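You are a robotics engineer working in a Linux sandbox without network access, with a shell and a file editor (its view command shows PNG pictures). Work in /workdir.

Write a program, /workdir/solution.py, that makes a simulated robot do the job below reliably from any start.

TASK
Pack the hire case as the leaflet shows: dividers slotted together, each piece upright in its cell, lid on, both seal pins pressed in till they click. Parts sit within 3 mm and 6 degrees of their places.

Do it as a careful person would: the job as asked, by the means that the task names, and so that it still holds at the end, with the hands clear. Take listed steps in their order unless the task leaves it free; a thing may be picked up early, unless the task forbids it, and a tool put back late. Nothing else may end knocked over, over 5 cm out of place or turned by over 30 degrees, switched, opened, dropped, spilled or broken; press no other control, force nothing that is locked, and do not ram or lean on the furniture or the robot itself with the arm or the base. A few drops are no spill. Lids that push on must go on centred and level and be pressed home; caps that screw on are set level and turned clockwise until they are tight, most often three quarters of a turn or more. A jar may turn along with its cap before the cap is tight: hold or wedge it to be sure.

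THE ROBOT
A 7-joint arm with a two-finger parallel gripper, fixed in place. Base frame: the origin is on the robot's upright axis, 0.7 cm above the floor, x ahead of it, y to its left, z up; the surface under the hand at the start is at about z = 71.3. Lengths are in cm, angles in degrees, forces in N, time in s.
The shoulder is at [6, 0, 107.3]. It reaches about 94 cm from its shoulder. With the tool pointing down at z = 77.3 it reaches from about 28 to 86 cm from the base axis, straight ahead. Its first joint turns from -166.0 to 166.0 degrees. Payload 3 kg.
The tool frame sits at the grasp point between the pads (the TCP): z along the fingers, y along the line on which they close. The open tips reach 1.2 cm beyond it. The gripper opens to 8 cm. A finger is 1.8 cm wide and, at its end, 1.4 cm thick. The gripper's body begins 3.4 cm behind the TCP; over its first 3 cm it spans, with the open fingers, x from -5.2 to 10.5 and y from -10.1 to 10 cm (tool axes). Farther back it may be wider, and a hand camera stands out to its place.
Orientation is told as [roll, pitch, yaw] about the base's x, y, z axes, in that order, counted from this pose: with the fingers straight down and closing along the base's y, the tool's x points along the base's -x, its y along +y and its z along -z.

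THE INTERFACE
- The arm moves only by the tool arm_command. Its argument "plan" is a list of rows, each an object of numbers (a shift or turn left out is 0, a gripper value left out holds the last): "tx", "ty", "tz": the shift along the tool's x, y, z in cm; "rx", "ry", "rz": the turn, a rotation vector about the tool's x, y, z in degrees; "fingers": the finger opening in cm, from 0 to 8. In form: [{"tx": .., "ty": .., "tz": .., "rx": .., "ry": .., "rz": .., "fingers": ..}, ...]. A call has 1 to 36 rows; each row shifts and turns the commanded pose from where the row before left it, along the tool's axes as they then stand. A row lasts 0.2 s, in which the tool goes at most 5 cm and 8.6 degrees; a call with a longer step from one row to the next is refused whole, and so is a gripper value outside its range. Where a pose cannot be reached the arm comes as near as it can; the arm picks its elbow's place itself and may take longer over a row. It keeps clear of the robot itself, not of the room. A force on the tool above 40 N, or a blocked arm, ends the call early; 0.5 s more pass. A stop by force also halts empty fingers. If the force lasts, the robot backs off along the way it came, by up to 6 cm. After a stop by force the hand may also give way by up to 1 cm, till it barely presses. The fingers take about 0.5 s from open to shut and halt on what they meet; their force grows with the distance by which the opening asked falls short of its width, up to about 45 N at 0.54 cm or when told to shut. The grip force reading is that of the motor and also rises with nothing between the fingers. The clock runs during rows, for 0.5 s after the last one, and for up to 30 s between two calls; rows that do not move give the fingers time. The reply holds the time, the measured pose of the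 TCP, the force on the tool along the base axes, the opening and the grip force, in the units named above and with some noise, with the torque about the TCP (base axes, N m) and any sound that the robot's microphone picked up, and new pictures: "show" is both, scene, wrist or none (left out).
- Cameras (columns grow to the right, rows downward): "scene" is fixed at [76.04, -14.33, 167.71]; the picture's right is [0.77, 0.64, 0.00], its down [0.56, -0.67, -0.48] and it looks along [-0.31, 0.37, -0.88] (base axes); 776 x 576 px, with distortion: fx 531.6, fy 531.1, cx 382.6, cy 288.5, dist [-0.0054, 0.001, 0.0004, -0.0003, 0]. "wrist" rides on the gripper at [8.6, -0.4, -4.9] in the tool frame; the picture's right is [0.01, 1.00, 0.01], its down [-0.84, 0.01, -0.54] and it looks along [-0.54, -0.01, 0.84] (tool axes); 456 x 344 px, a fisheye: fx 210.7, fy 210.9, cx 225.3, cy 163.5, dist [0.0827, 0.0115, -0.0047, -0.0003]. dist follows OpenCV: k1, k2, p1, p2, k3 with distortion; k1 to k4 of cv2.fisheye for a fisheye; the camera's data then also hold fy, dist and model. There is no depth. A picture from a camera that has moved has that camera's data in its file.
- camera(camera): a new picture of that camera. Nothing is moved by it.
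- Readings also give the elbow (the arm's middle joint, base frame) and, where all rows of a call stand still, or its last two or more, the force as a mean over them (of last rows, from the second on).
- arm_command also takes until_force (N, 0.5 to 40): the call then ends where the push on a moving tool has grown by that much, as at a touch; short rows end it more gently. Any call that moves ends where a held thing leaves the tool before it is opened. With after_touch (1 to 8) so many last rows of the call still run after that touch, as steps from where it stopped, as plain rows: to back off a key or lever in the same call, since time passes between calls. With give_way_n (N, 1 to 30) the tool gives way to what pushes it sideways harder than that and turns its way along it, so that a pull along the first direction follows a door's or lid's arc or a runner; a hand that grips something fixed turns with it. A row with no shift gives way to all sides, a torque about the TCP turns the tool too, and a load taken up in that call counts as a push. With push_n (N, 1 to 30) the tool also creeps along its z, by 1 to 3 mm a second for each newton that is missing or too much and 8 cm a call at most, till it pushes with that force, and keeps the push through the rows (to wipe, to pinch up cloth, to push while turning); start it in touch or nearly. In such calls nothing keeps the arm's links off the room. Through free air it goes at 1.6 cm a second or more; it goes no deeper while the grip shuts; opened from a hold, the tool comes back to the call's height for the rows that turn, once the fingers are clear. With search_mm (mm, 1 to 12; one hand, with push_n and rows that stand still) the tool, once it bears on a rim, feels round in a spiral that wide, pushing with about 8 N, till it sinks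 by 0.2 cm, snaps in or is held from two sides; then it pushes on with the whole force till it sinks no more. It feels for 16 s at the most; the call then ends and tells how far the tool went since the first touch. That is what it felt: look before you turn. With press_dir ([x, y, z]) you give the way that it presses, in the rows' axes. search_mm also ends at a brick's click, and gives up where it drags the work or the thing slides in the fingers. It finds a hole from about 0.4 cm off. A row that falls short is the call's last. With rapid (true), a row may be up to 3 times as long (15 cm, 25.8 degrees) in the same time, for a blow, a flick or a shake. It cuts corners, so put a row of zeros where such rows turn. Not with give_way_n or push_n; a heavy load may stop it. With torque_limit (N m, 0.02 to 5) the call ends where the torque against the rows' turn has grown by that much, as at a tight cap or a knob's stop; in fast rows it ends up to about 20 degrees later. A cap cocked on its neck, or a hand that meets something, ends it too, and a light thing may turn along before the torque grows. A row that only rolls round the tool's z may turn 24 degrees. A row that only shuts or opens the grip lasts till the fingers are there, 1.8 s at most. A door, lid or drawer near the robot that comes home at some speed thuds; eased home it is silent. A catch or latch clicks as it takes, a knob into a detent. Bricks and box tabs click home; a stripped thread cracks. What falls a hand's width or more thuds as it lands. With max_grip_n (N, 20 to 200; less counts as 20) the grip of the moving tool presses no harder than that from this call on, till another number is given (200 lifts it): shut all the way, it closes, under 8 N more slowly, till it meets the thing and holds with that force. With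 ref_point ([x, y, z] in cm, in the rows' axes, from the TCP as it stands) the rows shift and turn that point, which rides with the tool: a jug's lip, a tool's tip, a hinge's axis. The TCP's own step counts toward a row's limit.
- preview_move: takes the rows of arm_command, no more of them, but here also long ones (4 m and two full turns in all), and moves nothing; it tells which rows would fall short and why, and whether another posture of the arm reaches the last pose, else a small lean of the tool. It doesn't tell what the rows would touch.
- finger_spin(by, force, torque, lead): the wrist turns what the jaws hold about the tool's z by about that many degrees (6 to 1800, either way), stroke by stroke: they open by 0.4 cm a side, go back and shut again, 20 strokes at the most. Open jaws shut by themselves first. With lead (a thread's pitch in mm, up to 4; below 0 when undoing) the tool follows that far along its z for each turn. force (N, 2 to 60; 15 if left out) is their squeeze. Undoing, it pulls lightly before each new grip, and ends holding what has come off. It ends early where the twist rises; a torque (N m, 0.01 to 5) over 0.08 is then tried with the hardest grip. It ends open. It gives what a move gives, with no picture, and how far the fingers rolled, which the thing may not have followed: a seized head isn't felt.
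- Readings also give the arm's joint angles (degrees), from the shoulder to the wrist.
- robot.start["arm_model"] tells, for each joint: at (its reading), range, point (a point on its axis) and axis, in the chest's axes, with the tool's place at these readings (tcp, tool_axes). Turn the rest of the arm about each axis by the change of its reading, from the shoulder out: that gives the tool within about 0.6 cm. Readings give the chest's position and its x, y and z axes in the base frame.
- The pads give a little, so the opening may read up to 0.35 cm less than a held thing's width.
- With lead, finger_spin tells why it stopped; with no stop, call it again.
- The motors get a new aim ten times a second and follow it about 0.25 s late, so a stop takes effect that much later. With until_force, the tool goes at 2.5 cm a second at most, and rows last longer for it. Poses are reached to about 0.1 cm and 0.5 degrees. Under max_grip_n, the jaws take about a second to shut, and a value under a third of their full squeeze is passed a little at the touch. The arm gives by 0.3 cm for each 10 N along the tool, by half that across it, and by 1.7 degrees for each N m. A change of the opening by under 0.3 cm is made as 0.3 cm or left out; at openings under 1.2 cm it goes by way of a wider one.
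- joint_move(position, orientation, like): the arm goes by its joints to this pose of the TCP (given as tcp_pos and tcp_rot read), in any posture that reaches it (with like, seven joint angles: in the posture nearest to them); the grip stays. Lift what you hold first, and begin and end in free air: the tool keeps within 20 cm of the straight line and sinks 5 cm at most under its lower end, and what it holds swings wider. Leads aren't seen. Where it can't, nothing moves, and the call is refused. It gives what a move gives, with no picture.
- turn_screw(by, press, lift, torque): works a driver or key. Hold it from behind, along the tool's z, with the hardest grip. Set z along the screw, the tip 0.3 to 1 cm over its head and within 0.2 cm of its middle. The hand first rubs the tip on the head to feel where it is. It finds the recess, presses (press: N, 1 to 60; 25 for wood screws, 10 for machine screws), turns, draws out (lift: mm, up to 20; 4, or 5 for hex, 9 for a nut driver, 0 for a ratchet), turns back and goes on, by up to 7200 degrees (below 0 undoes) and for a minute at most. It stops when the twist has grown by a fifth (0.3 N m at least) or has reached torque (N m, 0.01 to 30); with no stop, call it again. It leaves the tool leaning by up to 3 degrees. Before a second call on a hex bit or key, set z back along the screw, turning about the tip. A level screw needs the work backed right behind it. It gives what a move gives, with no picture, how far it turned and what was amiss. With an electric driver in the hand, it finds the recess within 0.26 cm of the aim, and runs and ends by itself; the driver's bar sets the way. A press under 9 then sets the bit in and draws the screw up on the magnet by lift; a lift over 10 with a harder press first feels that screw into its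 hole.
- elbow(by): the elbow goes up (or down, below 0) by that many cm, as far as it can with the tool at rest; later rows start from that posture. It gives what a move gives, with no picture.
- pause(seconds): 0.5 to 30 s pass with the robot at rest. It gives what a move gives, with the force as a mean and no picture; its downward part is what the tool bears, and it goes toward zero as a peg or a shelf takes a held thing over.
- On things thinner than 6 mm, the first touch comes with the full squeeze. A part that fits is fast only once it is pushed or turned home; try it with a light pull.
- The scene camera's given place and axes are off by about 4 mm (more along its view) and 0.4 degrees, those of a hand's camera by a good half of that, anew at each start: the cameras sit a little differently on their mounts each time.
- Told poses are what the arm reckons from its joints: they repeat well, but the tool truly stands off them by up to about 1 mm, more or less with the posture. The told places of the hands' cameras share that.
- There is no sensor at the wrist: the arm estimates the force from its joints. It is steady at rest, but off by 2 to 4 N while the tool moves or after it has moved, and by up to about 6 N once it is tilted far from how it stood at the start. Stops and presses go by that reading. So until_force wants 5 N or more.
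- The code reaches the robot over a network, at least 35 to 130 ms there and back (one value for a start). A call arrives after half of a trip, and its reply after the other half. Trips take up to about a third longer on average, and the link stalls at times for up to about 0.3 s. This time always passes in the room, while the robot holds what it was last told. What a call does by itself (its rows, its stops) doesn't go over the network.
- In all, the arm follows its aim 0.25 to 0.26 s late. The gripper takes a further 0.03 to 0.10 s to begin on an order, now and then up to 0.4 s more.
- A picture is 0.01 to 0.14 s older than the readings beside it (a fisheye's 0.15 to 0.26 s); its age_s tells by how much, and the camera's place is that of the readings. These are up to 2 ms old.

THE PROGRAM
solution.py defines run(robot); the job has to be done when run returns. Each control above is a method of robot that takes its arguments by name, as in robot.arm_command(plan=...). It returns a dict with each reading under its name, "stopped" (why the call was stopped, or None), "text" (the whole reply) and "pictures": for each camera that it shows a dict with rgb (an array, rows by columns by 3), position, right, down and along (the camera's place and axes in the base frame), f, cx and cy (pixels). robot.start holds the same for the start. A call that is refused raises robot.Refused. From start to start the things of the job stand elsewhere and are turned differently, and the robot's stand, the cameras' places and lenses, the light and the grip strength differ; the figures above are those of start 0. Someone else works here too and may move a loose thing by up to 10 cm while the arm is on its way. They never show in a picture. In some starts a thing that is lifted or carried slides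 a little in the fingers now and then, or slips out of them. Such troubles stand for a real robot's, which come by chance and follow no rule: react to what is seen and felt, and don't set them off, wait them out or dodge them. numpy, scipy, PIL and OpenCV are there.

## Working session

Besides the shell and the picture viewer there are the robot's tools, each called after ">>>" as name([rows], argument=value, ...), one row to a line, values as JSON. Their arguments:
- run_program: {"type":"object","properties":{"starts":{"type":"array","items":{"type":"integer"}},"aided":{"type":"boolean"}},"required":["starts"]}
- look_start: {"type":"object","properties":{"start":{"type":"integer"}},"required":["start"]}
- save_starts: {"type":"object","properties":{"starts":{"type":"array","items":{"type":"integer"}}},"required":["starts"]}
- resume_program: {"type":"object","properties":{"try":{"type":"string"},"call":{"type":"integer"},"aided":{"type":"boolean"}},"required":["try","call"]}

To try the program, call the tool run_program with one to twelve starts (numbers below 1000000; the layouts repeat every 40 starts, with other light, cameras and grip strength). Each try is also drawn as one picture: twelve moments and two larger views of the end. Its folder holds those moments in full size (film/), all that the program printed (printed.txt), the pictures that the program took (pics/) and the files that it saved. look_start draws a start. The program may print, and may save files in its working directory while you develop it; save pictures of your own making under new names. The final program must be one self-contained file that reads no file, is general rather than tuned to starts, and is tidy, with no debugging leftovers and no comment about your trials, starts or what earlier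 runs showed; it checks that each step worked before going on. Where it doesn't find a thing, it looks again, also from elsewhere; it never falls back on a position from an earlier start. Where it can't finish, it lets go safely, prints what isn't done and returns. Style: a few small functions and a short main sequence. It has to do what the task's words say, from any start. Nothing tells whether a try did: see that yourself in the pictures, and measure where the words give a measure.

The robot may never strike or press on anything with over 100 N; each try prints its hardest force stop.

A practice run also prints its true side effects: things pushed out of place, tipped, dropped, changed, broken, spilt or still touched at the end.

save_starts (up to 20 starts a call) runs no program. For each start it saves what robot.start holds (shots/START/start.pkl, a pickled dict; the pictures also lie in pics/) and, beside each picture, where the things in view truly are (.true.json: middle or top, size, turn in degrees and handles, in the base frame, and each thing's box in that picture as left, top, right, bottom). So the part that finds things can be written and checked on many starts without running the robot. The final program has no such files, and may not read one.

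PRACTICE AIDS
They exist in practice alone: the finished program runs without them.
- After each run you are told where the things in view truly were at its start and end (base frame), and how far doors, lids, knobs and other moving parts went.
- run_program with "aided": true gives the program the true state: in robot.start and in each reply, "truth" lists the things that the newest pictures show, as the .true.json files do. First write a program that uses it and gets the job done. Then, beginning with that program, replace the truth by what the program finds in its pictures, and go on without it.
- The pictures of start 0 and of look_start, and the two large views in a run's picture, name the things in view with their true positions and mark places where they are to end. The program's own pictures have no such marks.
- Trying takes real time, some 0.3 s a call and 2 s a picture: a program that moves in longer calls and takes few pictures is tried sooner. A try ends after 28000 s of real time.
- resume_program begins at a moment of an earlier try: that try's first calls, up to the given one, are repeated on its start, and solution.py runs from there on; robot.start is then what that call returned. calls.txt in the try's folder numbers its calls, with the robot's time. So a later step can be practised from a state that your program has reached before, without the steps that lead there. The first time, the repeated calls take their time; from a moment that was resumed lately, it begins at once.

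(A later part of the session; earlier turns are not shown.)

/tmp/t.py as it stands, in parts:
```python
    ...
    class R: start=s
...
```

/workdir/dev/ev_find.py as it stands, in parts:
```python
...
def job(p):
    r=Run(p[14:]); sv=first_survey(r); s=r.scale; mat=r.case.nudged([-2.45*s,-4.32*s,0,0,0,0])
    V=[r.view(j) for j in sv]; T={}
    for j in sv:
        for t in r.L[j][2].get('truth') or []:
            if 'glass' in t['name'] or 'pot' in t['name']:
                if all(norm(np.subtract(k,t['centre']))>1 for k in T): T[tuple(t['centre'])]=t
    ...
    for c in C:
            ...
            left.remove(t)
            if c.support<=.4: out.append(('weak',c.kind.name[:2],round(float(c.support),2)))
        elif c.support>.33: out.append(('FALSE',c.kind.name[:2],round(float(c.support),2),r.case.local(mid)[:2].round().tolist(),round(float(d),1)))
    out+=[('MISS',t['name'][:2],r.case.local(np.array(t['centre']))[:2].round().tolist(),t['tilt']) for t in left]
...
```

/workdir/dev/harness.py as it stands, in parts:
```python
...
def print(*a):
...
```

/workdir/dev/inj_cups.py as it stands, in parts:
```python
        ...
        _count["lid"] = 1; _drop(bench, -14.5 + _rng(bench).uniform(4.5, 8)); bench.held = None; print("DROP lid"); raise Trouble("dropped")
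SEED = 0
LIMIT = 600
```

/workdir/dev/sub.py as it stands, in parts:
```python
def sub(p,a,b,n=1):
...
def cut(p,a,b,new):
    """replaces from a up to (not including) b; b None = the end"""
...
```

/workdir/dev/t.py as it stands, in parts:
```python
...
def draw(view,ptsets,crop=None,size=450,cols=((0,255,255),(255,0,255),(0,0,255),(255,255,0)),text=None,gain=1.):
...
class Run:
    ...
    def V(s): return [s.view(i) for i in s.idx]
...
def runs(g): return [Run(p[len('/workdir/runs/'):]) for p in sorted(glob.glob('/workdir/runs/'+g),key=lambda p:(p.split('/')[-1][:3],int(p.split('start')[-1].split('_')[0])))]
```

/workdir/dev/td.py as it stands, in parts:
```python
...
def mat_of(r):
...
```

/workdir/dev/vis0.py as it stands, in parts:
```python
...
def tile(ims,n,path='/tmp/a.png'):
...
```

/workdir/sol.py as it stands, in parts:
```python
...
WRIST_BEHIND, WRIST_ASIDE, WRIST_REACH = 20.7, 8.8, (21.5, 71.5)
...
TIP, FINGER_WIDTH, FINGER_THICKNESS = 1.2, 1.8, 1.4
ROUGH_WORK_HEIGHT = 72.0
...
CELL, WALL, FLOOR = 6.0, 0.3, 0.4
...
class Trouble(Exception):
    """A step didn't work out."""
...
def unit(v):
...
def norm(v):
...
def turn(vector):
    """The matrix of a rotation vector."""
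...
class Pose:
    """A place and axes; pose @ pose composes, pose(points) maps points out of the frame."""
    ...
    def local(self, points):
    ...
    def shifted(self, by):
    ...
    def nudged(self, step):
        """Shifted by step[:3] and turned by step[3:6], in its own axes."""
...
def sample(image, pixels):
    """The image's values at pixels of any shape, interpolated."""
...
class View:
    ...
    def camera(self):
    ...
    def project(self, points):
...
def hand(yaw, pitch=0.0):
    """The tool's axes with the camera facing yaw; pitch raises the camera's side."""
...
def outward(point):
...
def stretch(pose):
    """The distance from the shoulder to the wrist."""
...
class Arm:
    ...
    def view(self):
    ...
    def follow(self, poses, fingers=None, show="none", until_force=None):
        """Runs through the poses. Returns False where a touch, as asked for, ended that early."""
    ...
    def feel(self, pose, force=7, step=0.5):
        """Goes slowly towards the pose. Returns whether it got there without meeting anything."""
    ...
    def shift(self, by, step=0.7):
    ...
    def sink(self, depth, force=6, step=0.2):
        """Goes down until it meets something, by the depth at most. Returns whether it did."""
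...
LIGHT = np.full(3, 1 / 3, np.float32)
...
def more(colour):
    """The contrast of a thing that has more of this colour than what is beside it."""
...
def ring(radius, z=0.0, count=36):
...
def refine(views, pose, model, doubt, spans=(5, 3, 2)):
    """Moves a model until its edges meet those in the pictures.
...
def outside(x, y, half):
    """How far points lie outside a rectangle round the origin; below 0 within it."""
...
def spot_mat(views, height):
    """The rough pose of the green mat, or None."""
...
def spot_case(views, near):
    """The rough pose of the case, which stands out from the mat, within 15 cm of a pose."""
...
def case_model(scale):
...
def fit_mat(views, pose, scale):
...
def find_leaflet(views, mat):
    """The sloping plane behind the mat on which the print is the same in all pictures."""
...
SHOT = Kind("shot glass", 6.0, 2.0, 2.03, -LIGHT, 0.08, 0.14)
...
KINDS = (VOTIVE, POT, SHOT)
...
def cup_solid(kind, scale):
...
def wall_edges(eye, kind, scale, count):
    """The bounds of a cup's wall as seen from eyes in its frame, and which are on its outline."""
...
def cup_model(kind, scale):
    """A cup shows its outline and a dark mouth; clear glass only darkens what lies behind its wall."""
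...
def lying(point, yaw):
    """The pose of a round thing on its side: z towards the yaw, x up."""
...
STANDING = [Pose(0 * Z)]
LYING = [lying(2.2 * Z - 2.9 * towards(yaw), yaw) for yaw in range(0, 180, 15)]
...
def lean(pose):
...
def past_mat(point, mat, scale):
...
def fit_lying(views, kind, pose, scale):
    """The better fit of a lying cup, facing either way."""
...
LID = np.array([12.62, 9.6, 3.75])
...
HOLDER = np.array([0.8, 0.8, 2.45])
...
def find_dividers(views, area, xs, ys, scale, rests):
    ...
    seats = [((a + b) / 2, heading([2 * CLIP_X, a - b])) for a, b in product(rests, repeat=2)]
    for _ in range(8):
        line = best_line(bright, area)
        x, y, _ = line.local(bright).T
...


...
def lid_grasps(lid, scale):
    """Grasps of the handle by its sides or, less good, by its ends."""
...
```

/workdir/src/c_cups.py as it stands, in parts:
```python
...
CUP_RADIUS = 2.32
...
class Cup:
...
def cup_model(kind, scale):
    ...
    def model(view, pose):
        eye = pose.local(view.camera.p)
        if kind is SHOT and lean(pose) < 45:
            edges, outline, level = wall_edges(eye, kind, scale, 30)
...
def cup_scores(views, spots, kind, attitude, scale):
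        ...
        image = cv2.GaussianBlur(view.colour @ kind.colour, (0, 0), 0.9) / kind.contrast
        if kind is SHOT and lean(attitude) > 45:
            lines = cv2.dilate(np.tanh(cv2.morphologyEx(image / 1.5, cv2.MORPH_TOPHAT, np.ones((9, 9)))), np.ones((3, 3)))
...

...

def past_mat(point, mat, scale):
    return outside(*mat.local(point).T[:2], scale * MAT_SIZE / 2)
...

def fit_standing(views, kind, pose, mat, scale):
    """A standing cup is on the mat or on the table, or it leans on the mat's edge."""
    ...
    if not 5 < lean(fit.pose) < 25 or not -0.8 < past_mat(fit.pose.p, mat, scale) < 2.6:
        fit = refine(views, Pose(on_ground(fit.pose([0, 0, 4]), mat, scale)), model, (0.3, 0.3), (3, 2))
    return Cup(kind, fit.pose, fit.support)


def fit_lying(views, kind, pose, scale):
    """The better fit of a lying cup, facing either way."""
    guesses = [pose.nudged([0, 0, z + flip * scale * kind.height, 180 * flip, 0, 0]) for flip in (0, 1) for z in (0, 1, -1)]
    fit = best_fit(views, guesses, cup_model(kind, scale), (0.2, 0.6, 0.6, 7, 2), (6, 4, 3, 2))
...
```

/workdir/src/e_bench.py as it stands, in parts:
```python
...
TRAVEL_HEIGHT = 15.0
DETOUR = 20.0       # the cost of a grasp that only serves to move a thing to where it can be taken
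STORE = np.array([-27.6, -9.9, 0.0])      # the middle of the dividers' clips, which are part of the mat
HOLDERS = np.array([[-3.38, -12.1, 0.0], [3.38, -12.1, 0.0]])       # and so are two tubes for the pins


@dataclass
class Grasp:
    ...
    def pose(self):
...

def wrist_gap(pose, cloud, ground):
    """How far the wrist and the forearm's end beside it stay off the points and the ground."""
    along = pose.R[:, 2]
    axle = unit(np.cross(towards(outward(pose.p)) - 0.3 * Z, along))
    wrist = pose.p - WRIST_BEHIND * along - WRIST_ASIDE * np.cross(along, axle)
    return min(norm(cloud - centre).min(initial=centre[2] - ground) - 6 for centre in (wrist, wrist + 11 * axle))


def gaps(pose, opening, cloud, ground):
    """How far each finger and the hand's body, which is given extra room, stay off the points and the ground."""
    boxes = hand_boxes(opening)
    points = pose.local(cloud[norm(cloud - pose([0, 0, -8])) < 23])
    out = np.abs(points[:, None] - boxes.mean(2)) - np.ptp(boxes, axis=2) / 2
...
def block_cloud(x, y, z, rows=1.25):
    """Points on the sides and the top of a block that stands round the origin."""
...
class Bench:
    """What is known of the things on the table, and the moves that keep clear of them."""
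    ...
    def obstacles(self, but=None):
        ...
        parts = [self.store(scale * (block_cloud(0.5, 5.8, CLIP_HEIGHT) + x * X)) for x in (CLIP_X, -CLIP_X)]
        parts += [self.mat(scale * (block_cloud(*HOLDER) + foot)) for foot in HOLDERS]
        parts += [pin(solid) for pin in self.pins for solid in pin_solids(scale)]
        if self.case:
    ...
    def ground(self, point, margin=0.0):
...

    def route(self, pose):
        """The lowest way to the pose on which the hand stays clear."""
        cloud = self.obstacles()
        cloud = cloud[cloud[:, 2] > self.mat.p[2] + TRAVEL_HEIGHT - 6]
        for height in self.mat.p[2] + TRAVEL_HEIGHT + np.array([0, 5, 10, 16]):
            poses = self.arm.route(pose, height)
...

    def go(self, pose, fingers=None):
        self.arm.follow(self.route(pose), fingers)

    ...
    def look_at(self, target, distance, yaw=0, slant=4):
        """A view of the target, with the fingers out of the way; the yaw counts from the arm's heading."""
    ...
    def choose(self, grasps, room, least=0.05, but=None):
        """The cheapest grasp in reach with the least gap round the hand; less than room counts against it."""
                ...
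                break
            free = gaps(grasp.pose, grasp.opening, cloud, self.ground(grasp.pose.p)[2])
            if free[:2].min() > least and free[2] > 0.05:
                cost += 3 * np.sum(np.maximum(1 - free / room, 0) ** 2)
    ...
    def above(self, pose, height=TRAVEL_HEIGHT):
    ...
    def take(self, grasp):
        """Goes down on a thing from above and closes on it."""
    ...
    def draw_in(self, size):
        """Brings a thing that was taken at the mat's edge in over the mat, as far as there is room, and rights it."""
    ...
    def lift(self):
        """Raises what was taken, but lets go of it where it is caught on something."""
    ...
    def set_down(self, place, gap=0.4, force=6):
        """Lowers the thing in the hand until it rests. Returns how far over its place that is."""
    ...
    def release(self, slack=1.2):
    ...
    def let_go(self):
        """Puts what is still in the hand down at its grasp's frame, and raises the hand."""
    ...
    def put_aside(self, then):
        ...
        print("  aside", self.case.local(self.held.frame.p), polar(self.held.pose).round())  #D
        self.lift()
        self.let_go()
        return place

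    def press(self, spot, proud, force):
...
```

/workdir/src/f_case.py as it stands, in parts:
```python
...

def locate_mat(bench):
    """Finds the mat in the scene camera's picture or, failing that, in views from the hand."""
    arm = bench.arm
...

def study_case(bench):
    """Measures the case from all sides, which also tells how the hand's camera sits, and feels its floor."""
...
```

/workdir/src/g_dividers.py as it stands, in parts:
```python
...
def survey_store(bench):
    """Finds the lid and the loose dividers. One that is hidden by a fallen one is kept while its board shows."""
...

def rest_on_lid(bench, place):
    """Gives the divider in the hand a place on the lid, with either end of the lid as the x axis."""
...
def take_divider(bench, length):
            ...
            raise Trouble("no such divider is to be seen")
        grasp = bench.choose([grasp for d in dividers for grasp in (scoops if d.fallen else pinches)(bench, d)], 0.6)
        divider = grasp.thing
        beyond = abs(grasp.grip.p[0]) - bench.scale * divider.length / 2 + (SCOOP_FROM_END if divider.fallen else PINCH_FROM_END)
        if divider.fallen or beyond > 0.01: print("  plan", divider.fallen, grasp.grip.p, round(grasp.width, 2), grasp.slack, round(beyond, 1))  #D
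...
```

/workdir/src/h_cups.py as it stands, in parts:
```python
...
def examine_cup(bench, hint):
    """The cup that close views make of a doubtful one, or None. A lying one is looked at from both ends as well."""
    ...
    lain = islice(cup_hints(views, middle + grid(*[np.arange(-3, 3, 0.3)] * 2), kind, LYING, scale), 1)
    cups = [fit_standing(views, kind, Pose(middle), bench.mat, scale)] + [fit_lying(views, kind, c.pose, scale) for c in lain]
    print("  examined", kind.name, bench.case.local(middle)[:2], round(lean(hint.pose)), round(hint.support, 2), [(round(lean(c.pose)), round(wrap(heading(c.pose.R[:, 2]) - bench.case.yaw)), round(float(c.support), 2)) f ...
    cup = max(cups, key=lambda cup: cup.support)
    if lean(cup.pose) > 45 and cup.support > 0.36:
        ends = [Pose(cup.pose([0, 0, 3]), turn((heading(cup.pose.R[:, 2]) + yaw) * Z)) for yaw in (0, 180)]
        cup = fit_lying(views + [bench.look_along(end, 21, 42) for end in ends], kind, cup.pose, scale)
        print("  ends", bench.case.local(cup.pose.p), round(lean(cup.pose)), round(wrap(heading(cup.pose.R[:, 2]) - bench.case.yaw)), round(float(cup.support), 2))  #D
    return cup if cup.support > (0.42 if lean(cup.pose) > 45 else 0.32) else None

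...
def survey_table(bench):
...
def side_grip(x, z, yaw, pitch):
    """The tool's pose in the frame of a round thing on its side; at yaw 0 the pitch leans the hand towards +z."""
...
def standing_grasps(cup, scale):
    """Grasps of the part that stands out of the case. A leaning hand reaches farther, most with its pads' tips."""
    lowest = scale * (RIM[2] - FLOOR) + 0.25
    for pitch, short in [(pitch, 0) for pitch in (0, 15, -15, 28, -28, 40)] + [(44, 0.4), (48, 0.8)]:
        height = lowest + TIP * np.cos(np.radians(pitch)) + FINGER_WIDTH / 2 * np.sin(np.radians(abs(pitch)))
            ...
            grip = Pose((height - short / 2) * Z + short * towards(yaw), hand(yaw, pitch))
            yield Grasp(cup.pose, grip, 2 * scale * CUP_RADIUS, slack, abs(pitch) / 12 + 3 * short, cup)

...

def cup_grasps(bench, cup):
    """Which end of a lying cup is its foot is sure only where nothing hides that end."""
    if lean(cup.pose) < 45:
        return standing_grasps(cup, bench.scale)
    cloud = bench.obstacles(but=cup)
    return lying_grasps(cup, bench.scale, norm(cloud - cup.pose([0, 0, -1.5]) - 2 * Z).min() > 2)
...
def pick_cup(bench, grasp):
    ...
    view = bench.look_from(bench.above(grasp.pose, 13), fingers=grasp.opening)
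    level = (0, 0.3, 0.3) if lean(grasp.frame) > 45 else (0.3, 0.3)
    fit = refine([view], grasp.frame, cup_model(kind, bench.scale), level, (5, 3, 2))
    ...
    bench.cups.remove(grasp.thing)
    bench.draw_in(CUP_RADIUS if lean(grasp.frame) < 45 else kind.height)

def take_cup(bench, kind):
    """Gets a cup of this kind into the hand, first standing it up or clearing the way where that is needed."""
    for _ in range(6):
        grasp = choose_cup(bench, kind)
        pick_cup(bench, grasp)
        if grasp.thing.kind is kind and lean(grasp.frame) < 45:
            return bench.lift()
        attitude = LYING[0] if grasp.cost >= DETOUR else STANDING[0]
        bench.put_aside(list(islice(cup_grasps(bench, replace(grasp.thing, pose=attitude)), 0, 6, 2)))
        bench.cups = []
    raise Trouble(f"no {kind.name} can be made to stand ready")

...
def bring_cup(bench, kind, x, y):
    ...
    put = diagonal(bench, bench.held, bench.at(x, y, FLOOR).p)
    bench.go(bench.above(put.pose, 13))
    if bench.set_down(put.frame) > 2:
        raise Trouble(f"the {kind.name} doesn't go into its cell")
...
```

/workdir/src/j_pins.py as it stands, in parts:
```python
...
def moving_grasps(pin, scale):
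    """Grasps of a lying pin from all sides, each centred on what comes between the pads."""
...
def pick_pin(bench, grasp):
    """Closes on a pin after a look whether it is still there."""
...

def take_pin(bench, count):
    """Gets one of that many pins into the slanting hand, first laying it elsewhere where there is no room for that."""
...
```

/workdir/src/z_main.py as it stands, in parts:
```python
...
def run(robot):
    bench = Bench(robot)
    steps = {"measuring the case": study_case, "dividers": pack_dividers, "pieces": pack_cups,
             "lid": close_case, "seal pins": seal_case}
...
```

View /tmp/a.png

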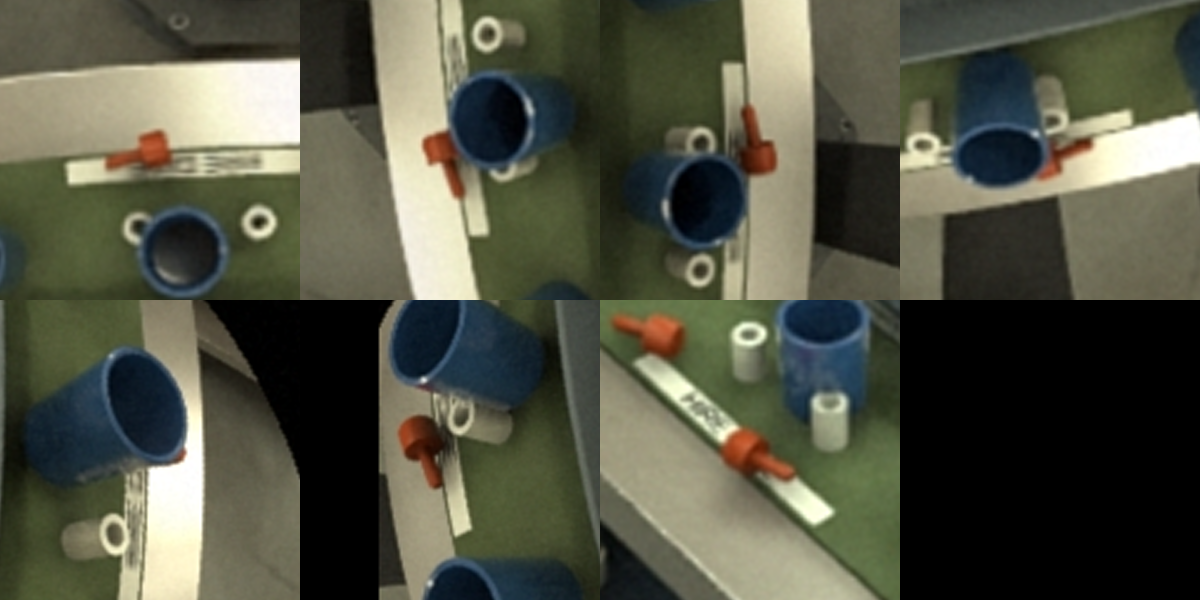

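```bash
cd /workdir && python3 - <<'E'
exec(open('dev/sub.py').read())
# fence
sub('e_bench.py','''HOLDERS = np.array([[-3.38, -12.1, 0.0], [3.38, -12.1, 0.0]])       # and so are two tubes for the pins
''','''HOLDERS = np.array([[-3.38, -12.1, 0.0], [3.38, -12.1, 0.0]])       # and so are two tubes for the pins
FENCE = np.array([(side * x, y, z) for side, x, y, z in product((1, -1), range(57, 79, 3), range(-36, 45, 3), range(1, 20, 3))
                  if x == 57 or z == 19])       # keeps the hand off the furniture past the table's ends
''')
sub('e_bench.py','''        parts += [self.mat(scale * (block_cloud(*HOLDER) + foot)) for foot in HOLDERS]
''','''        parts += [self.mat(FENCE)] + [self.mat(scale * (block_cloud(*HOLDER) + foot)) for foot in HOLDERS]
''')
# ground under the fingers
sub('e_bench.py','''            free = gaps(grasp.pose, grasp.opening, cloud, self.ground(grasp.pose.p)[2])
''','''            tips = grasp.pose([[0, side * (grasp.opening + FINGER_THICKNESS) / 2, TIP] for side in (1, -1)])
            free = gaps(grasp.pose, grasp.opening, cloud, max(self.ground(tip, 1.0)[2] for tip in tips))
''')
cut('e_bench.py','def wrist_gap','def gaps','''def wrist_gap(pose, cloud, ground):
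    """How far the wrist and the forearm's end beside it stay off the points and the ground, wherever the elbow is."""
    along, centres = pose.R[:, 2], []
    for aside in (-18, 18):
        forearm = turn((outward(pose.p) + aside) * Z) @ turn((105 - 1.1 * stretch(pose)) * Y) @ X
        axle = unit(np.cross(forearm, along))
        wrist = pose.p - WRIST_BEHIND * along - WRIST_ASIDE * np.cross(along, axle)
        centres += [wrist, wrist + 11.5 * axle]
    return min(norm(cloud - centre).min(initial=centre[2] - ground) - 5.5 for centre in centres)


''')
# far cups
sub('h_cups.py','''    """Grasps of the part that stands out of the case. A leaning hand reaches farther, most with its pads' tips."""''','''    """Grasps of the part that stands out of the case. A leaning hand reaches farther, most when it stays short."""''')
sub('h_cups.py','+ [(44, 0.4), (48, 0.8)]:','+ [(44, 0.4), (48, 0.8), (54, 1.3)]:')
sub('h_cups.py','''slack, abs(pitch) / 12 + 3 * short, cup)''','''slack, abs(pitch) / 12 + 3 * short + DETOUR * (short > 1), cup)''')
sub('h_cups.py','''        if grasp.thing.kind is kind and lean(grasp.frame) < 45:
            return bench.lift()
        attitude = LYING[0] if grasp.cost >= DETOUR else STANDING[0]
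''','''        upright, detour = lean(grasp.frame) < 45, grasp.cost >= DETOUR
        if grasp.thing.kind is kind and upright and not detour:
            return bench.lift()
        attitude = LYING[0] if detour and not upright else STANDING[0]
''')
# lid beside the dividers
sub('g_dividers.py','''def rest_on_lid(''','''def lid_moves(bench, dividers):
    """Grasps of the lid, where it leaves no room for a finger beside one of the dividers."""
    if any(0 < outside(*bench.lid.local(d.pose.p)[:2], bench.scale * LID) < 2.2 for d in dividers if not d.fallen):
        yield from (replace(grasp, cost=grasp.cost + 1.5 * DETOUR) for grasp in lid_grasps(bench.lid, bench.scale))


def slide_lid(bench, grasp):
    """Slides the lid a finger's thickness away from the dividers."""
    bench.go(bench.above(grasp.pose, 11), fingers=grasp.opening)
    bench.take(grasp)
    bench.arm.feel(bench.arm.aim.shifted(FINGER_THICKNESS * bench.mat.R[:, 1] + 0.15 * Z), 8, 0.3)
    bench.release(grasp.slack)


def rest_on_lid(''')
sub('g_dividers.py','''        grasp = bench.choose([grasp for d in dividers for grasp in (scoops if d.fallen else pinches)(bench, d)], 0.6)
        divider = grasp.thing
''','''        grasp = bench.choose(chain(lid_moves(bench, dividers), *((scoops if d.fallen else pinches)(bench, d) for d in dividers)), 0.6)
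        if not (divider := grasp.thing):
            slide_lid(bench, grasp)
            continue
''')
# case, pins on the edge
cut('f_case.py','def study_case',None,'''def measure_case(bench):
    """Measures the case from all sides, which also tells how the hand's camera sits. Returns those views."""
    model, scene = case_model(1), locate_mat(bench)
    views = [bench.look_at(bench.mat.p, 40, slant=12)]
    bench.mat = spot_mat([scene, *views], ROUGH_WORK_HEIGHT) or bench.mat
    case = refine(views, spot_case(views, bench.mat), model, (1, 1, 1, 0, 0, 3), (6, 4, 2)).pose
    behind = [scene, *views] + [bench.look_at(bench.mat([12 * side, 26, 8]), 40, 25 * side, 40) for side in (1, -1)]
    bench.leaflet = find_leaflet(behind, bench.mat)
    for distance, yaw, slant in ((27, -90, 5), (24, 0, 20), (27, 90, 5), (24, 170, 20)):
        views.append(bench.look_at(case([0, 0, 4]), distance, yaw, slant))
    fit = refine(views, case, model, (1, 1, 2, 0, 0, 3, 0.04, *MOUNT_DOUBT), (8, 5, 3, 2))
    print("case", fit.pose.p, fit.growth, fit.support, bench.arm.mount, "leaflet", fit.pose.local(bench.leaflet.p))  #D
    if fit.support < 0.5:
        bench.arm.mount[:] = 0
        raise Trouble("the case isn't to be seen")
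    bench.case, bench.scale = fit.pose, fit.growth
    bench.mat = fit_mat(views, bench.mat.shifted((fit.pose.p - bench.mat.p) * Z), bench.scale)
    bench.leaflet = find_leaflet(behind, bench.mat)
    return views + [bench.look_at(fit.pose([13 * side, 0, 4]), 15, -90 * side) for side in (-1, 1)]


def feel_floor(bench):
    """Touches the case's floor. Returns how much higher it is than it looked."""
    arm = bench.arm
    bench.go(Pose(bench.case([0, 0, 8]), hand(outward(bench.case.p))), fingers=0)
    if arm.sink(5.5, step=0.5) or not arm.sink(2.5, step=0.12):
        raise Trouble("the case's floor isn't where it seemed to be")
    rise = arm.pose.p[2] - TIP - FLOOR - bench.case.p[2]
    print("floor", rise, arm.reply["ft_force"])  #D
    arm.shift(7 * Z, 1.5)
    return rise


def study_table(bench):
    """Finds everything on the table, and sets the measures right by a touch once nothing can roll off."""
    views = measure_case(bench)
    survey_table(bench)
    secure_pins(bench)
    rise = feel_floor(bench) * Z
    fit = refine(views, bench.case.shifted(rise), case_model(bench.scale), (0.3, 0.3, 0, 0, 0, 1, 0.01, *MOUNT_DOUBT), (3, 2, 2))
    bench.case, bench.mat, bench.scale = fit.pose, bench.mat.shifted(rise), bench.scale * fit.growth
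    print("case", bench.case.p, bench.scale, fit.support, bench.arm.mount, "mat", bench.case.local(bench.mat.p), "leaflet", bench.case.local(bench.leaflet.p))  #D
    _pk.dump((bench.case.p, bench.case.R, bench.scale, bench.arm.mount), open("cal.pkl", "wb")); _pk.dump((bench.mat.p, bench.mat.R, bench.leaflet.p, bench.leaflet.R), open("cal2.pkl", "wb"))  #D
''')
sub('f_case.py','''
def locate_mat''','''
MOUNT_DOUBT = (0.2, 0.2, 0.3, 0.3, 0.3, 0.3)


def locate_mat''')
sub('j_pins.py','''def take_pin(''','''def secure_pins(bench):
    """Draws in the pins that lie on the mat's very edge, from where a jolt may roll them off the table."""
    for pin in [pin for pin in bench.pins if abs(past_mat(pin([0, 0, 0.5]), bench.mat, bench.scale)) < 0.7]:
        survey_store(bench)
        with suppress(Trouble):
            pick_pin(bench, bench.choose(moving_grasps(pin, bench.scale), 0.6, -0.5))
            bench.set_down(bench.held.frame)
            bench.release()
        bench.let_go()


def take_pin(''')
sub('z_main.py','"measuring the case": study_case','"finding the parts": study_table')
E
dev/mk.sh dev/harness.py; grep -n study_case dev/*.py | head; python3 /tmp/f1.py | grep -c ok
cat > /tmp/f5.py <<'E'
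exec(open('/workdir/dev/td.py').read())
def hollow(v,pose,kind,s):
    h=kind.height*s
    disc=sample(v.colour,v.project(pose(np.vstack([ring(r,h,n) for r,n in ((.5,6),(1.1,12),(1.6,18))]))))@LIGHT
    return np.ptp(np.percentile(disc,[10,90])), np.median(disc)-v.usual@LIGHT
out={k.name:[] for k in KINDS}
for r in runs('030*'):
    mat=mat_of(r)
    for m in re.finditer(r'\[(\d+)\] (votive glass|shot glass|sauce pot) \[(.*?)\] (\d+) grasp',open(r.path+'/out.txt').read()):
        if int(m.group(4))>3: continue
        kind=[k for k in KINDS if k.name==m.group(2)][0]; v=r.view(int(m.group(1))-1); p=Pose(r.case(np.array(m.group(3).split(),float)))
        def model(view,pose):
            if kind is SHOT:
                edges, outline, level = wall_edges(pose.local(view.camera.p), kind, r.scale, 30); return [(edges[outline | level], more(kind.colour))]
            return cup_model(kind,r.scale)(view,pose)
        a=refine([v],p,model,(.3,.3)); b=refine([v],p.nudged([0,0,kind.height*r.scale,180,0,0]),model,(.3,.3))
        out[kind.name].append((r.k,int(m.group(1)),a.support,b.support,a.support-b.support,*hollow(v,a.pose,kind,r.scale)))
np.set_printoptions(precision=2)
for k,o in out.items():
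    o=np.array(o); print(k,len(o)); print(o[np.argsort(o[:,4])][:5]); print(o[np.argsort(o[:,5])][:3])
E
python3 /tmp/f5.py
```

```text
dev/_res.py:2:def study_case(bench):
dev/res.py:8:def study_case(bench):
dev/x3.py:5:    study_case(bench)
dev/x5.py:11:    study_case(bench); survey_store(bench)
13
votive glass 44
[[  0.   287.     0.22   0.87  -0.65   0.81  -0.8 ]
 [  8.   297.     0.6    0.89  -0.29   0.08  -0.12]
 [  0.   270.     0.19   0.45  -0.26   1.16  -0.81]
 [ 24.   198.     0.67   0.85  -0.18   0.52  -1.09]
 [ 22.   191.     0.61   0.78  -0.17   0.64  -1.01]]
[[  8.   297.     0.6    0.89  -0.29   0.08  -0.12]
 [  8.   401.     0.71   0.74  -0.03   0.26  -1.22]
 [ 21.   253.     0.77   0.8   -0.03   0.3   -0.97]]
sauce pot 34
[[ 23.   320.     0.27   0.74  -0.47   1.98  -0.67]
 [ 23.   368.     0.24   0.62  -0.38   1.32  -0.72]
 [ 23.   337.     0.28   0.57  -0.29   1.57  -0.81]
 [ 21.   363.     0.79   0.85  -0.06   0.8   -0.88]
 [  7.   320.     0.67   0.73  -0.06   0.61  -1.07]]
[[  8.   431.     0.75   0.66   0.09   0.38  -1.03]
 [ 22.   236.     0.72   0.58   0.13   0.46  -0.89]
 [  1.   396.     0.74   0.66   0.08   0.47  -1.36]]
shot glass 28
[[  0.   349.     0.2    0.36  -0.16   0.42  -0.29]
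 [ 23.   306.     0.19   0.33  -0.14   0.22  -0.4 ]
 [  7.   258.     0.4    0.44  -0.04   0.37  -0.06]
 [ 23.   289.     0.35   0.38  -0.03   0.22   0.16]
 [  1.   286.     0.38   0.39  -0.01   0.71   0.22]]
[[  1.   331.     0.57   0.35   0.22   0.12  -0.15]
 [  4.   297.     0.55   0.4    0.15   0.13   0.03]
 [  2.   260.     0.56   0.45   0.11   0.17  -0.23]]
```

```bash
cd /workdir && sed -i 's/study_case/study_table/' dev/res.py && cat > /tmp/f6.py <<'E'
exec(open('/workdir/dev/td.py').read())
def spreads(views,kind,pose,scale):
    disc = scale * np.vstack([ring(r, kind.height, int(12 * r)) for r in (0.5, 1.0, 1.45)])
    facing = [view for view in views if unit(pose.local(view.camera.p) - disc[0])[2] > 0.35]
    return [(round(float(np.ptp(np.percentile(sample(v.colour, v.project(pose(disc))) @ LIGHT, [10, 90]))),2),round(float(np.median(sample(v.colour, v.project(pose(disc))) @ LIGHT)-v.usual@LIGHT),2)) for v in facing]
ims=[]
for r in runs('028*')+runs('029*')+runs('030_start8'):
    for m in re.finditer(r'examined (votive glass|shot glass|sauce pot).*\n\[(\d+)\]   ends \[(.*?)\] (\d+) (-?\d+) (.*)',open(r.path+'/out.txt').read()):
        kind=[k for k in KINDS if k.name==m.group(1)][0]; n=int(m.group(2)); V=[r.view(i) for i in r.idx if i<n][-5:]
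        p=lying(r.case(np.array(m.group(3).split(),float)),int(m.group(5))+r.case.yaw)
        c=fit_lying(V,kind,p,r.scale); rev=c.pose.nudged([0,0,r.scale*kind.height,180,0,0])
        print(r.path[14:],n,kind.name[:2],round(c.support,2),spreads(V,kind,c.pose,r.scale),spreads(V,kind,rev,r.scale))
        ims+=[draw(v,[c.pose(ring(1.45,kind.height*r.scale,12))],crop=c.pose(cup_solid(kind,r.scale*1.1)),size=150,text='%d %d'%(r.k,n)) for v in V[-2:]]
tile(ims,8)
E
python3 /tmp/f6.py
```

```text
Still running in the background as job /tmp/bash_jobs.1000/30b5148e3520 (pid 10607).
```

View /tmp/a.png

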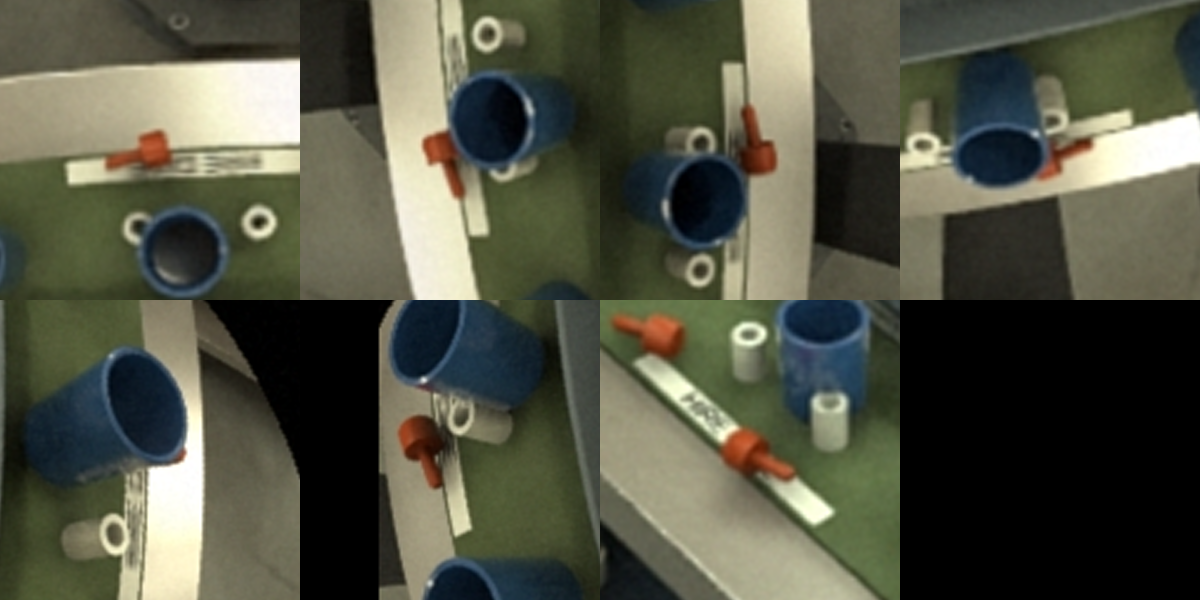

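```bash
cd /workdir && cat /tmp/bash_jobs.1000/30b5148e3520/stdout | tail -5; (ulimit -v 4000000; timeout -s INT 100 python3 -u /tmp/f6.py 2>&1 | tail -60 | cut -c1-200)
```

```text
028_start5 245 sh 0.36 [(0.75, -0.78), (1.06, -0.75)] [(1.02, -0.66)]
028_start5 288 sh 0.36 [(0.9, -0.67)] [(1.06, -0.81), (0.96, -0.76)]
028_start16 175 sh 0.3 [(0.84, -0.7)] [(0.94, -1.01)]
028_start16 181 sh 0.33 [(0.47, -0.8), (0.81, -0.71)] [(0.45, -0.73)]
028_start16 186 sh 0.31 [(0.48, -0.4), (0.21, -0.52)] [(1.16, 0.28)]
028_start16 194 sh 0.41 [(0.81, -0.51)] [(0.71, -0.31)]
028_start16 240 sh 0.28 [(0.6, -0.41), (0.83, -0.59)] [(1.0, -1.0)]
028_start16 245 sh 0.36 [(0.76, -0.77)] [(0.38, -0.45)]
028_start16 296 sh 0.27 [(1.18, -0.97)] [(0.6, -0.66), (0.78, -0.68)]
028_start16 304 sh 0.3 [(0.87, -0.64)] [(0.19, -0.56), (0.66, -0.39)]
028_start16 309 sh 0.34 [(0.6, -0.58)] [(0.29, -0.41)]
028_start16 363 sh 0.28 [(0.78, 0.5)] [(0.91, -0.2)]
028_start16 370 sh 0.24 [(0.59, -0.01)] [(0.76, -0.4)]
028_start16 375 sh 0.37 [(0.49, -0.46)] [(0.69, -0.67)]
028_start25 129 sh 0.41 [] [(1.02, -0.54), (0.84, -0.63)]
028_start25 172 sh 0.26 [(0.77, -0.49)] [(0.9, -0.56)]
028_start25 218 sh 0.27 [(1.18, -0.38)] [(0.19, -0.77), (0.97, -0.73)]
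028_start25 226 sh 0.34 [(0.05, 0.01), (0.06, 0.06)] [(0.1, 0.11)]
028_start25 266 sh 0.27 [(0.12, 0.25)] [(0.18, -0.13)]
028_start30 134 sh 0.75 [] [(0.26, -0.17), (0.34, -0.13)]
028_start30 168 sh 0.74 [] [(0.26, -0.18), (0.33, -0.1)]
028_start30 176 sh 0.3 [(0.74, -0.56)] [(0.37, -0.19), (0.74, -0.16)]
028_start30 184 sh 0.31 [(0.66, -0.23), (0.66, -0.19)] []
028_start30 221 sh 0.73 [] [(0.27, -0.18), (0.32, -0.1)]
028_start30 226 sh 0.28 [(1.12, -0.04), (0.78, -0.03)] [(0.9, -0.6)]
028_start30 234 sh 0.33 [(0.78, -0.27), (0.71, -0.18)] []
028_start30 242 sh 0.28 [(0.89, -0.99)] [(0.45, -0.58)]
028_start30 278 sh 0.32 [(0.44, -0.1)] [(0.56, -0.21)]
028_start30 286 sh 0.76 [] [(0.26, -0.17), (0.35, -0.12)]
028_start30 320 sh 0.3 [(0.64, -0.32)] [(0.6, 0.03)]
028_start30 332 sh 0.74 [] [(0.27, -0.18), (0.33, -0.12)]
028_start30 340 sh 0.33 [(0.31, 0.11)] []
028_start30 348 sh 0.26 [] [(0.98, 0.12)]
029_start5 51 vo 0.79 [(0.47, -0.83), (0.47, -0.93)] [(0.16, -0.7)]
029_start5 76 vo 0.77 [(0.3, -0.86), (0.42, -0.94)] [(0.18, -0.69)]
029_start5 103 vo 0.79 [(0.32, -0.87), (0.34, -0.91)] [(0.13, -0.7)]
029_start5 130 vo 0.76 [(0.45, -0.89)] [(0.17, -0.62)]
029_start16 54 vo 0.73 [(0.49, -1.13)] [(0.24, -0.77)]
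029_start16 89 vo 0.73 [(0.48, -1.14)] [(0.26, -0.79)]
029_start16 126 vo 0.75 [(0.5, -1.17)] [(0.28, -0.76)]
029_start16 163 vo 0.74 [(0.57, -1.15)] [(0.26, -0.78)]
Traceback (most recent call last):
  File "/tmp/f6.py", line 9, in <module>
    kind=[k for k in KINDS if k.name==m.group(1)][0]; n=int(m.group(2)); V=[r.view(i) for i in r.idx if i<n][-5:]
                                                                            ~~~~~~^^^
  File "<string>", line 70, in view
  File "<string>", line 8, in wv
  File "/workdir/sol.py", line 145, in __init__
    self.usual = np.median(self.colour[self.clear > 0], 0)
                 ~~~~~~~~~^^^^^^^^^^^^^^^^^^^^^^^^^^^^^^^^
numpy._core._exceptions._ArrayMemoryError: Unable to allocate 1.48 MiB for an array with shape (129035, 3) and data type float32
```

```bash
cd /workdir && python3 - <<'E'
exec(open('dev/sub.py').read())
sub('c_cups.py','''        if kind is SHOT and lean(pose) < 45:''','''        if kind is SHOT and not on_its_side(pose):''')
sub('c_cups.py','''        if kind is SHOT and lean(attitude) > 45:''','''        if kind is SHOT and on_its_side(attitude):''')
sub('c_cups.py','''def past_mat(''','''def on_its_side(pose):
    return 45 < lean(pose) < 135


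def past_mat(''')
sub('c_cups.py','''def fit_standing(''','''def reverse(pose, kind, scale):
    """The pose of a cup that takes up the same room the other way round."""
    return pose.nudged([0, 0, scale * kind.height, 180, 0, 0])


def looks_closed(views, kind, pose, scale):
    """Whether all views show an even disc where the cup's mouth should be."""
    disc = pose(scale * np.vstack([ring(radius, kind.height, int(12 * radius)) for radius in (0.5, 1.1, 1.7)]))
    shades = [np.percentile(sample(view.colour, view.project(disc)) @ LIGHT, [10, 90]) for view in views]
    return kind is not SHOT and np.ptp(shades, axis=1).max() < 0.18


def fit_standing(''')
sub('c_cups.py','''(0.3, 0.3), (3, 2))
    return Cup(kind, fit.pose, fit.support)''','''(0.3, 0.3), (3, 2))
    upside_down = looks_closed(views[:2], kind, fit.pose, scale)
    return Cup(kind, reverse(fit.pose, kind, scale) if upside_down else fit.pose, fit.support)''')
sub('c_cups.py','''    guesses = [pose.nudged([0, 0, z + flip * scale * kind.height, 180 * flip, 0, 0]) for flip in (0, 1) for z in (0, 1, -1)]''','''    guesses = [way @ Pose(z * Z) for way in (pose, reverse(pose, kind, scale)) for z in (0, 1, -1)]''')
sub('h_cups.py','''    cups = [fit_standing(views, kind, Pose(middle), bench.mat, scale)] + [fit_lying(views, kind, c.pose, scale) for c in lain]
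''','''    cups = [fit_standing(views, kind, Pose(middle), bench.mat, scale)] + [fit_lying(views, kind, c.pose, scale) for c in lain]
    if kind is SHOT:
        fit = refine(views, reverse(cups[0].pose, kind, scale), cup_model(kind, scale), (0.3, 0.3), (3, 2))
        cups.append(Cup(kind, fit.pose, fit.support - 0.03))
''')
sub('h_cups.py','''    if lean(cup.pose) > 45 and cup.support > 0.36:''','''    if on_its_side(cup.pose) and cup.support > 0.36:''')
sub('h_cups.py','''(0.42 if lean(cup.pose) > 45 else 0.32)''','''(0.42 if lean(cup.pose) > 45 else 0.32)''')
sub('h_cups.py','''def cup_grasps(bench, cup):
    """Which end of a lying cup is its foot is sure only where nothing hides that end."""
    if lean(cup.pose) < 45:
        return standing_grasps(cup, bench.scale)
''','''def laying_grasps(cup, scale):
    """Grasps of a cup that is upside down, by which it can be laid on its side."""
    for yaw, slack in product(range(0, 360, 15), (2.6, 1.0)):
        frame = cup.pose.nudged([0, 0, 0, 0, 0, yaw])
        yield Grasp(frame, side_grip(0.2, 2.0, 0, -30), 2 * scale * (CUP_RADIUS - 0.1), slack, DETOUR, cup)


def cup_grasps(bench, cup):
    """Which end of a lying cup is its foot is sure only where nothing hides that end."""
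    if not on_its_side(cup.pose):
        return (standing_grasps if lean(cup.pose) < 90 else laying_grasps)(cup, bench.scale)
''')
sub('h_cups.py','''if lean(grasp.frame) > 45 else (0.3, 0.3)''','''if on_its_side(grasp.frame) else (0.3, 0.3)''')
sub('h_cups.py','''    bench.draw_in(CUP_RADIUS if lean(grasp.frame) < 45 else kind.height)''','''    bench.draw_in(kind.height if on_its_side(grasp.frame) else CUP_RADIUS)''')
sub('h_cups.py','''        bench.put_aside(list(islice(cup_grasps(bench, replace(grasp.thing, pose=attitude)), 0, 6, 2)))
        bench.cups = []
''','''        place = bench.put_aside(list(islice(cup_grasps(bench, replace(grasp.thing, pose=attitude)), 0, 6, 2)))
        cup = examine_cup(bench, replace(grasp.thing, pose=place))
        bench.cups = bench.cups + [cup] if cup else []
''')
sub('h_cups.py','''    for _ in range(6):
        grasp = choose_cup''','''    for _ in range(8):
        grasp = choose_cup''')
sub('e_bench.py','''        self.lift()
        self.let_go()
        return place
''','''        place = self.held.frame
        self.lift()
        self.let_go()
        return place
''')
sub('h_cups.py','''    bench.go(bench.above(put.pose, 13))
''','''    bench.go(bench.above(put.pose, 13), lowest=13)
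''')
sub('e_bench.py','''    def route(self, pose):''','''    def route(self, pose, lowest=TRAVEL_HEIGHT):''')
sub('e_bench.py','''self.mat.p[2] + TRAVEL_HEIGHT - 6]
        for height in self.mat.p[2] + TRAVEL_HEIGHT + np.array''','''self.mat.p[2] + lowest - 7]
        for height in self.mat.p[2] + lowest + np.array''')
sub('e_bench.py','''    def go(self, pose, fingers=None):
        self.arm.follow(self.route(pose), fingers)''','''    def go(self, pose, fingers=None, lowest=TRAVEL_HEIGHT):
        self.arm.follow(self.route(pose, lowest), fingers)''')
s=open('dev/inj_cups.py').read()
s=s.replace("SEED = 0","""_fit_lying = fit_lying; _fooled = set()
def fit_lying(views, kind, pose, scale):
    c = _fit_lying(views, kind, pose, scale)
    return c if kind in _fooled or not FOOL else replace(c, pose=reverse(c.pose, kind, scale))
_put_aside = Bench.put_aside
def put_aside(bench, then):
    if isinstance(bench.held.thing, Cup) and on_its_side(bench.held.frame) and lean(then[0].frame) < 5: _fooled.add(bench.held.thing.kind)
    return _put_aside(bench, then)
Bench.put_aside = put_aside
FOOL = True
SEED = 0""").replace("LIMIT = 600","LIMIT = 800")
open('dev/inj_cups.py','w').write(s)
E
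dev/mk.sh dev/inj_cups.py dev/harness.py; sed -i "s/elif c.support>.33: out/elif c.support>.33 and not (c.kind is POT and c.support>.5): out/; s/if c.support<=.4: out.append(('weak',/if c.support<=.4 or lean(c.pose)>45: out.append(('weak',round(lean(c.pose)),/" dev/ev_find.py; python3 dev/ev_find.py
```

```text
27
030_start1 [('weak', 0, 'sh', 0.4), ('FALSE', 'sh', 0.36, [52.0, -28.0], 13.4)]
012_start3 [('weak', 0, 'sh', 0.35)]
015_start19 [('weak', 0, 'sh', 0.39)]
030_start22 [('weak', 9, 'sh', 0.38)]
016_start27 [('weak', 12, 'sh', 0.39), ('FALSE', 'sh', 0.38, [-8.0, -27.0], 15.9)]
020_start13 [('weak', 0, 'sh', 0.36)]
029_start16 [('weak', 9, 'sh', 0.36)]
027_start17 [('weak', 11, 'sh', 0.4), ('FALSE', 'sh', 0.34, [-24.0, -17.0], 35.0)]
017_start20 [('weak', 9, 'sh', 0.38)]
```

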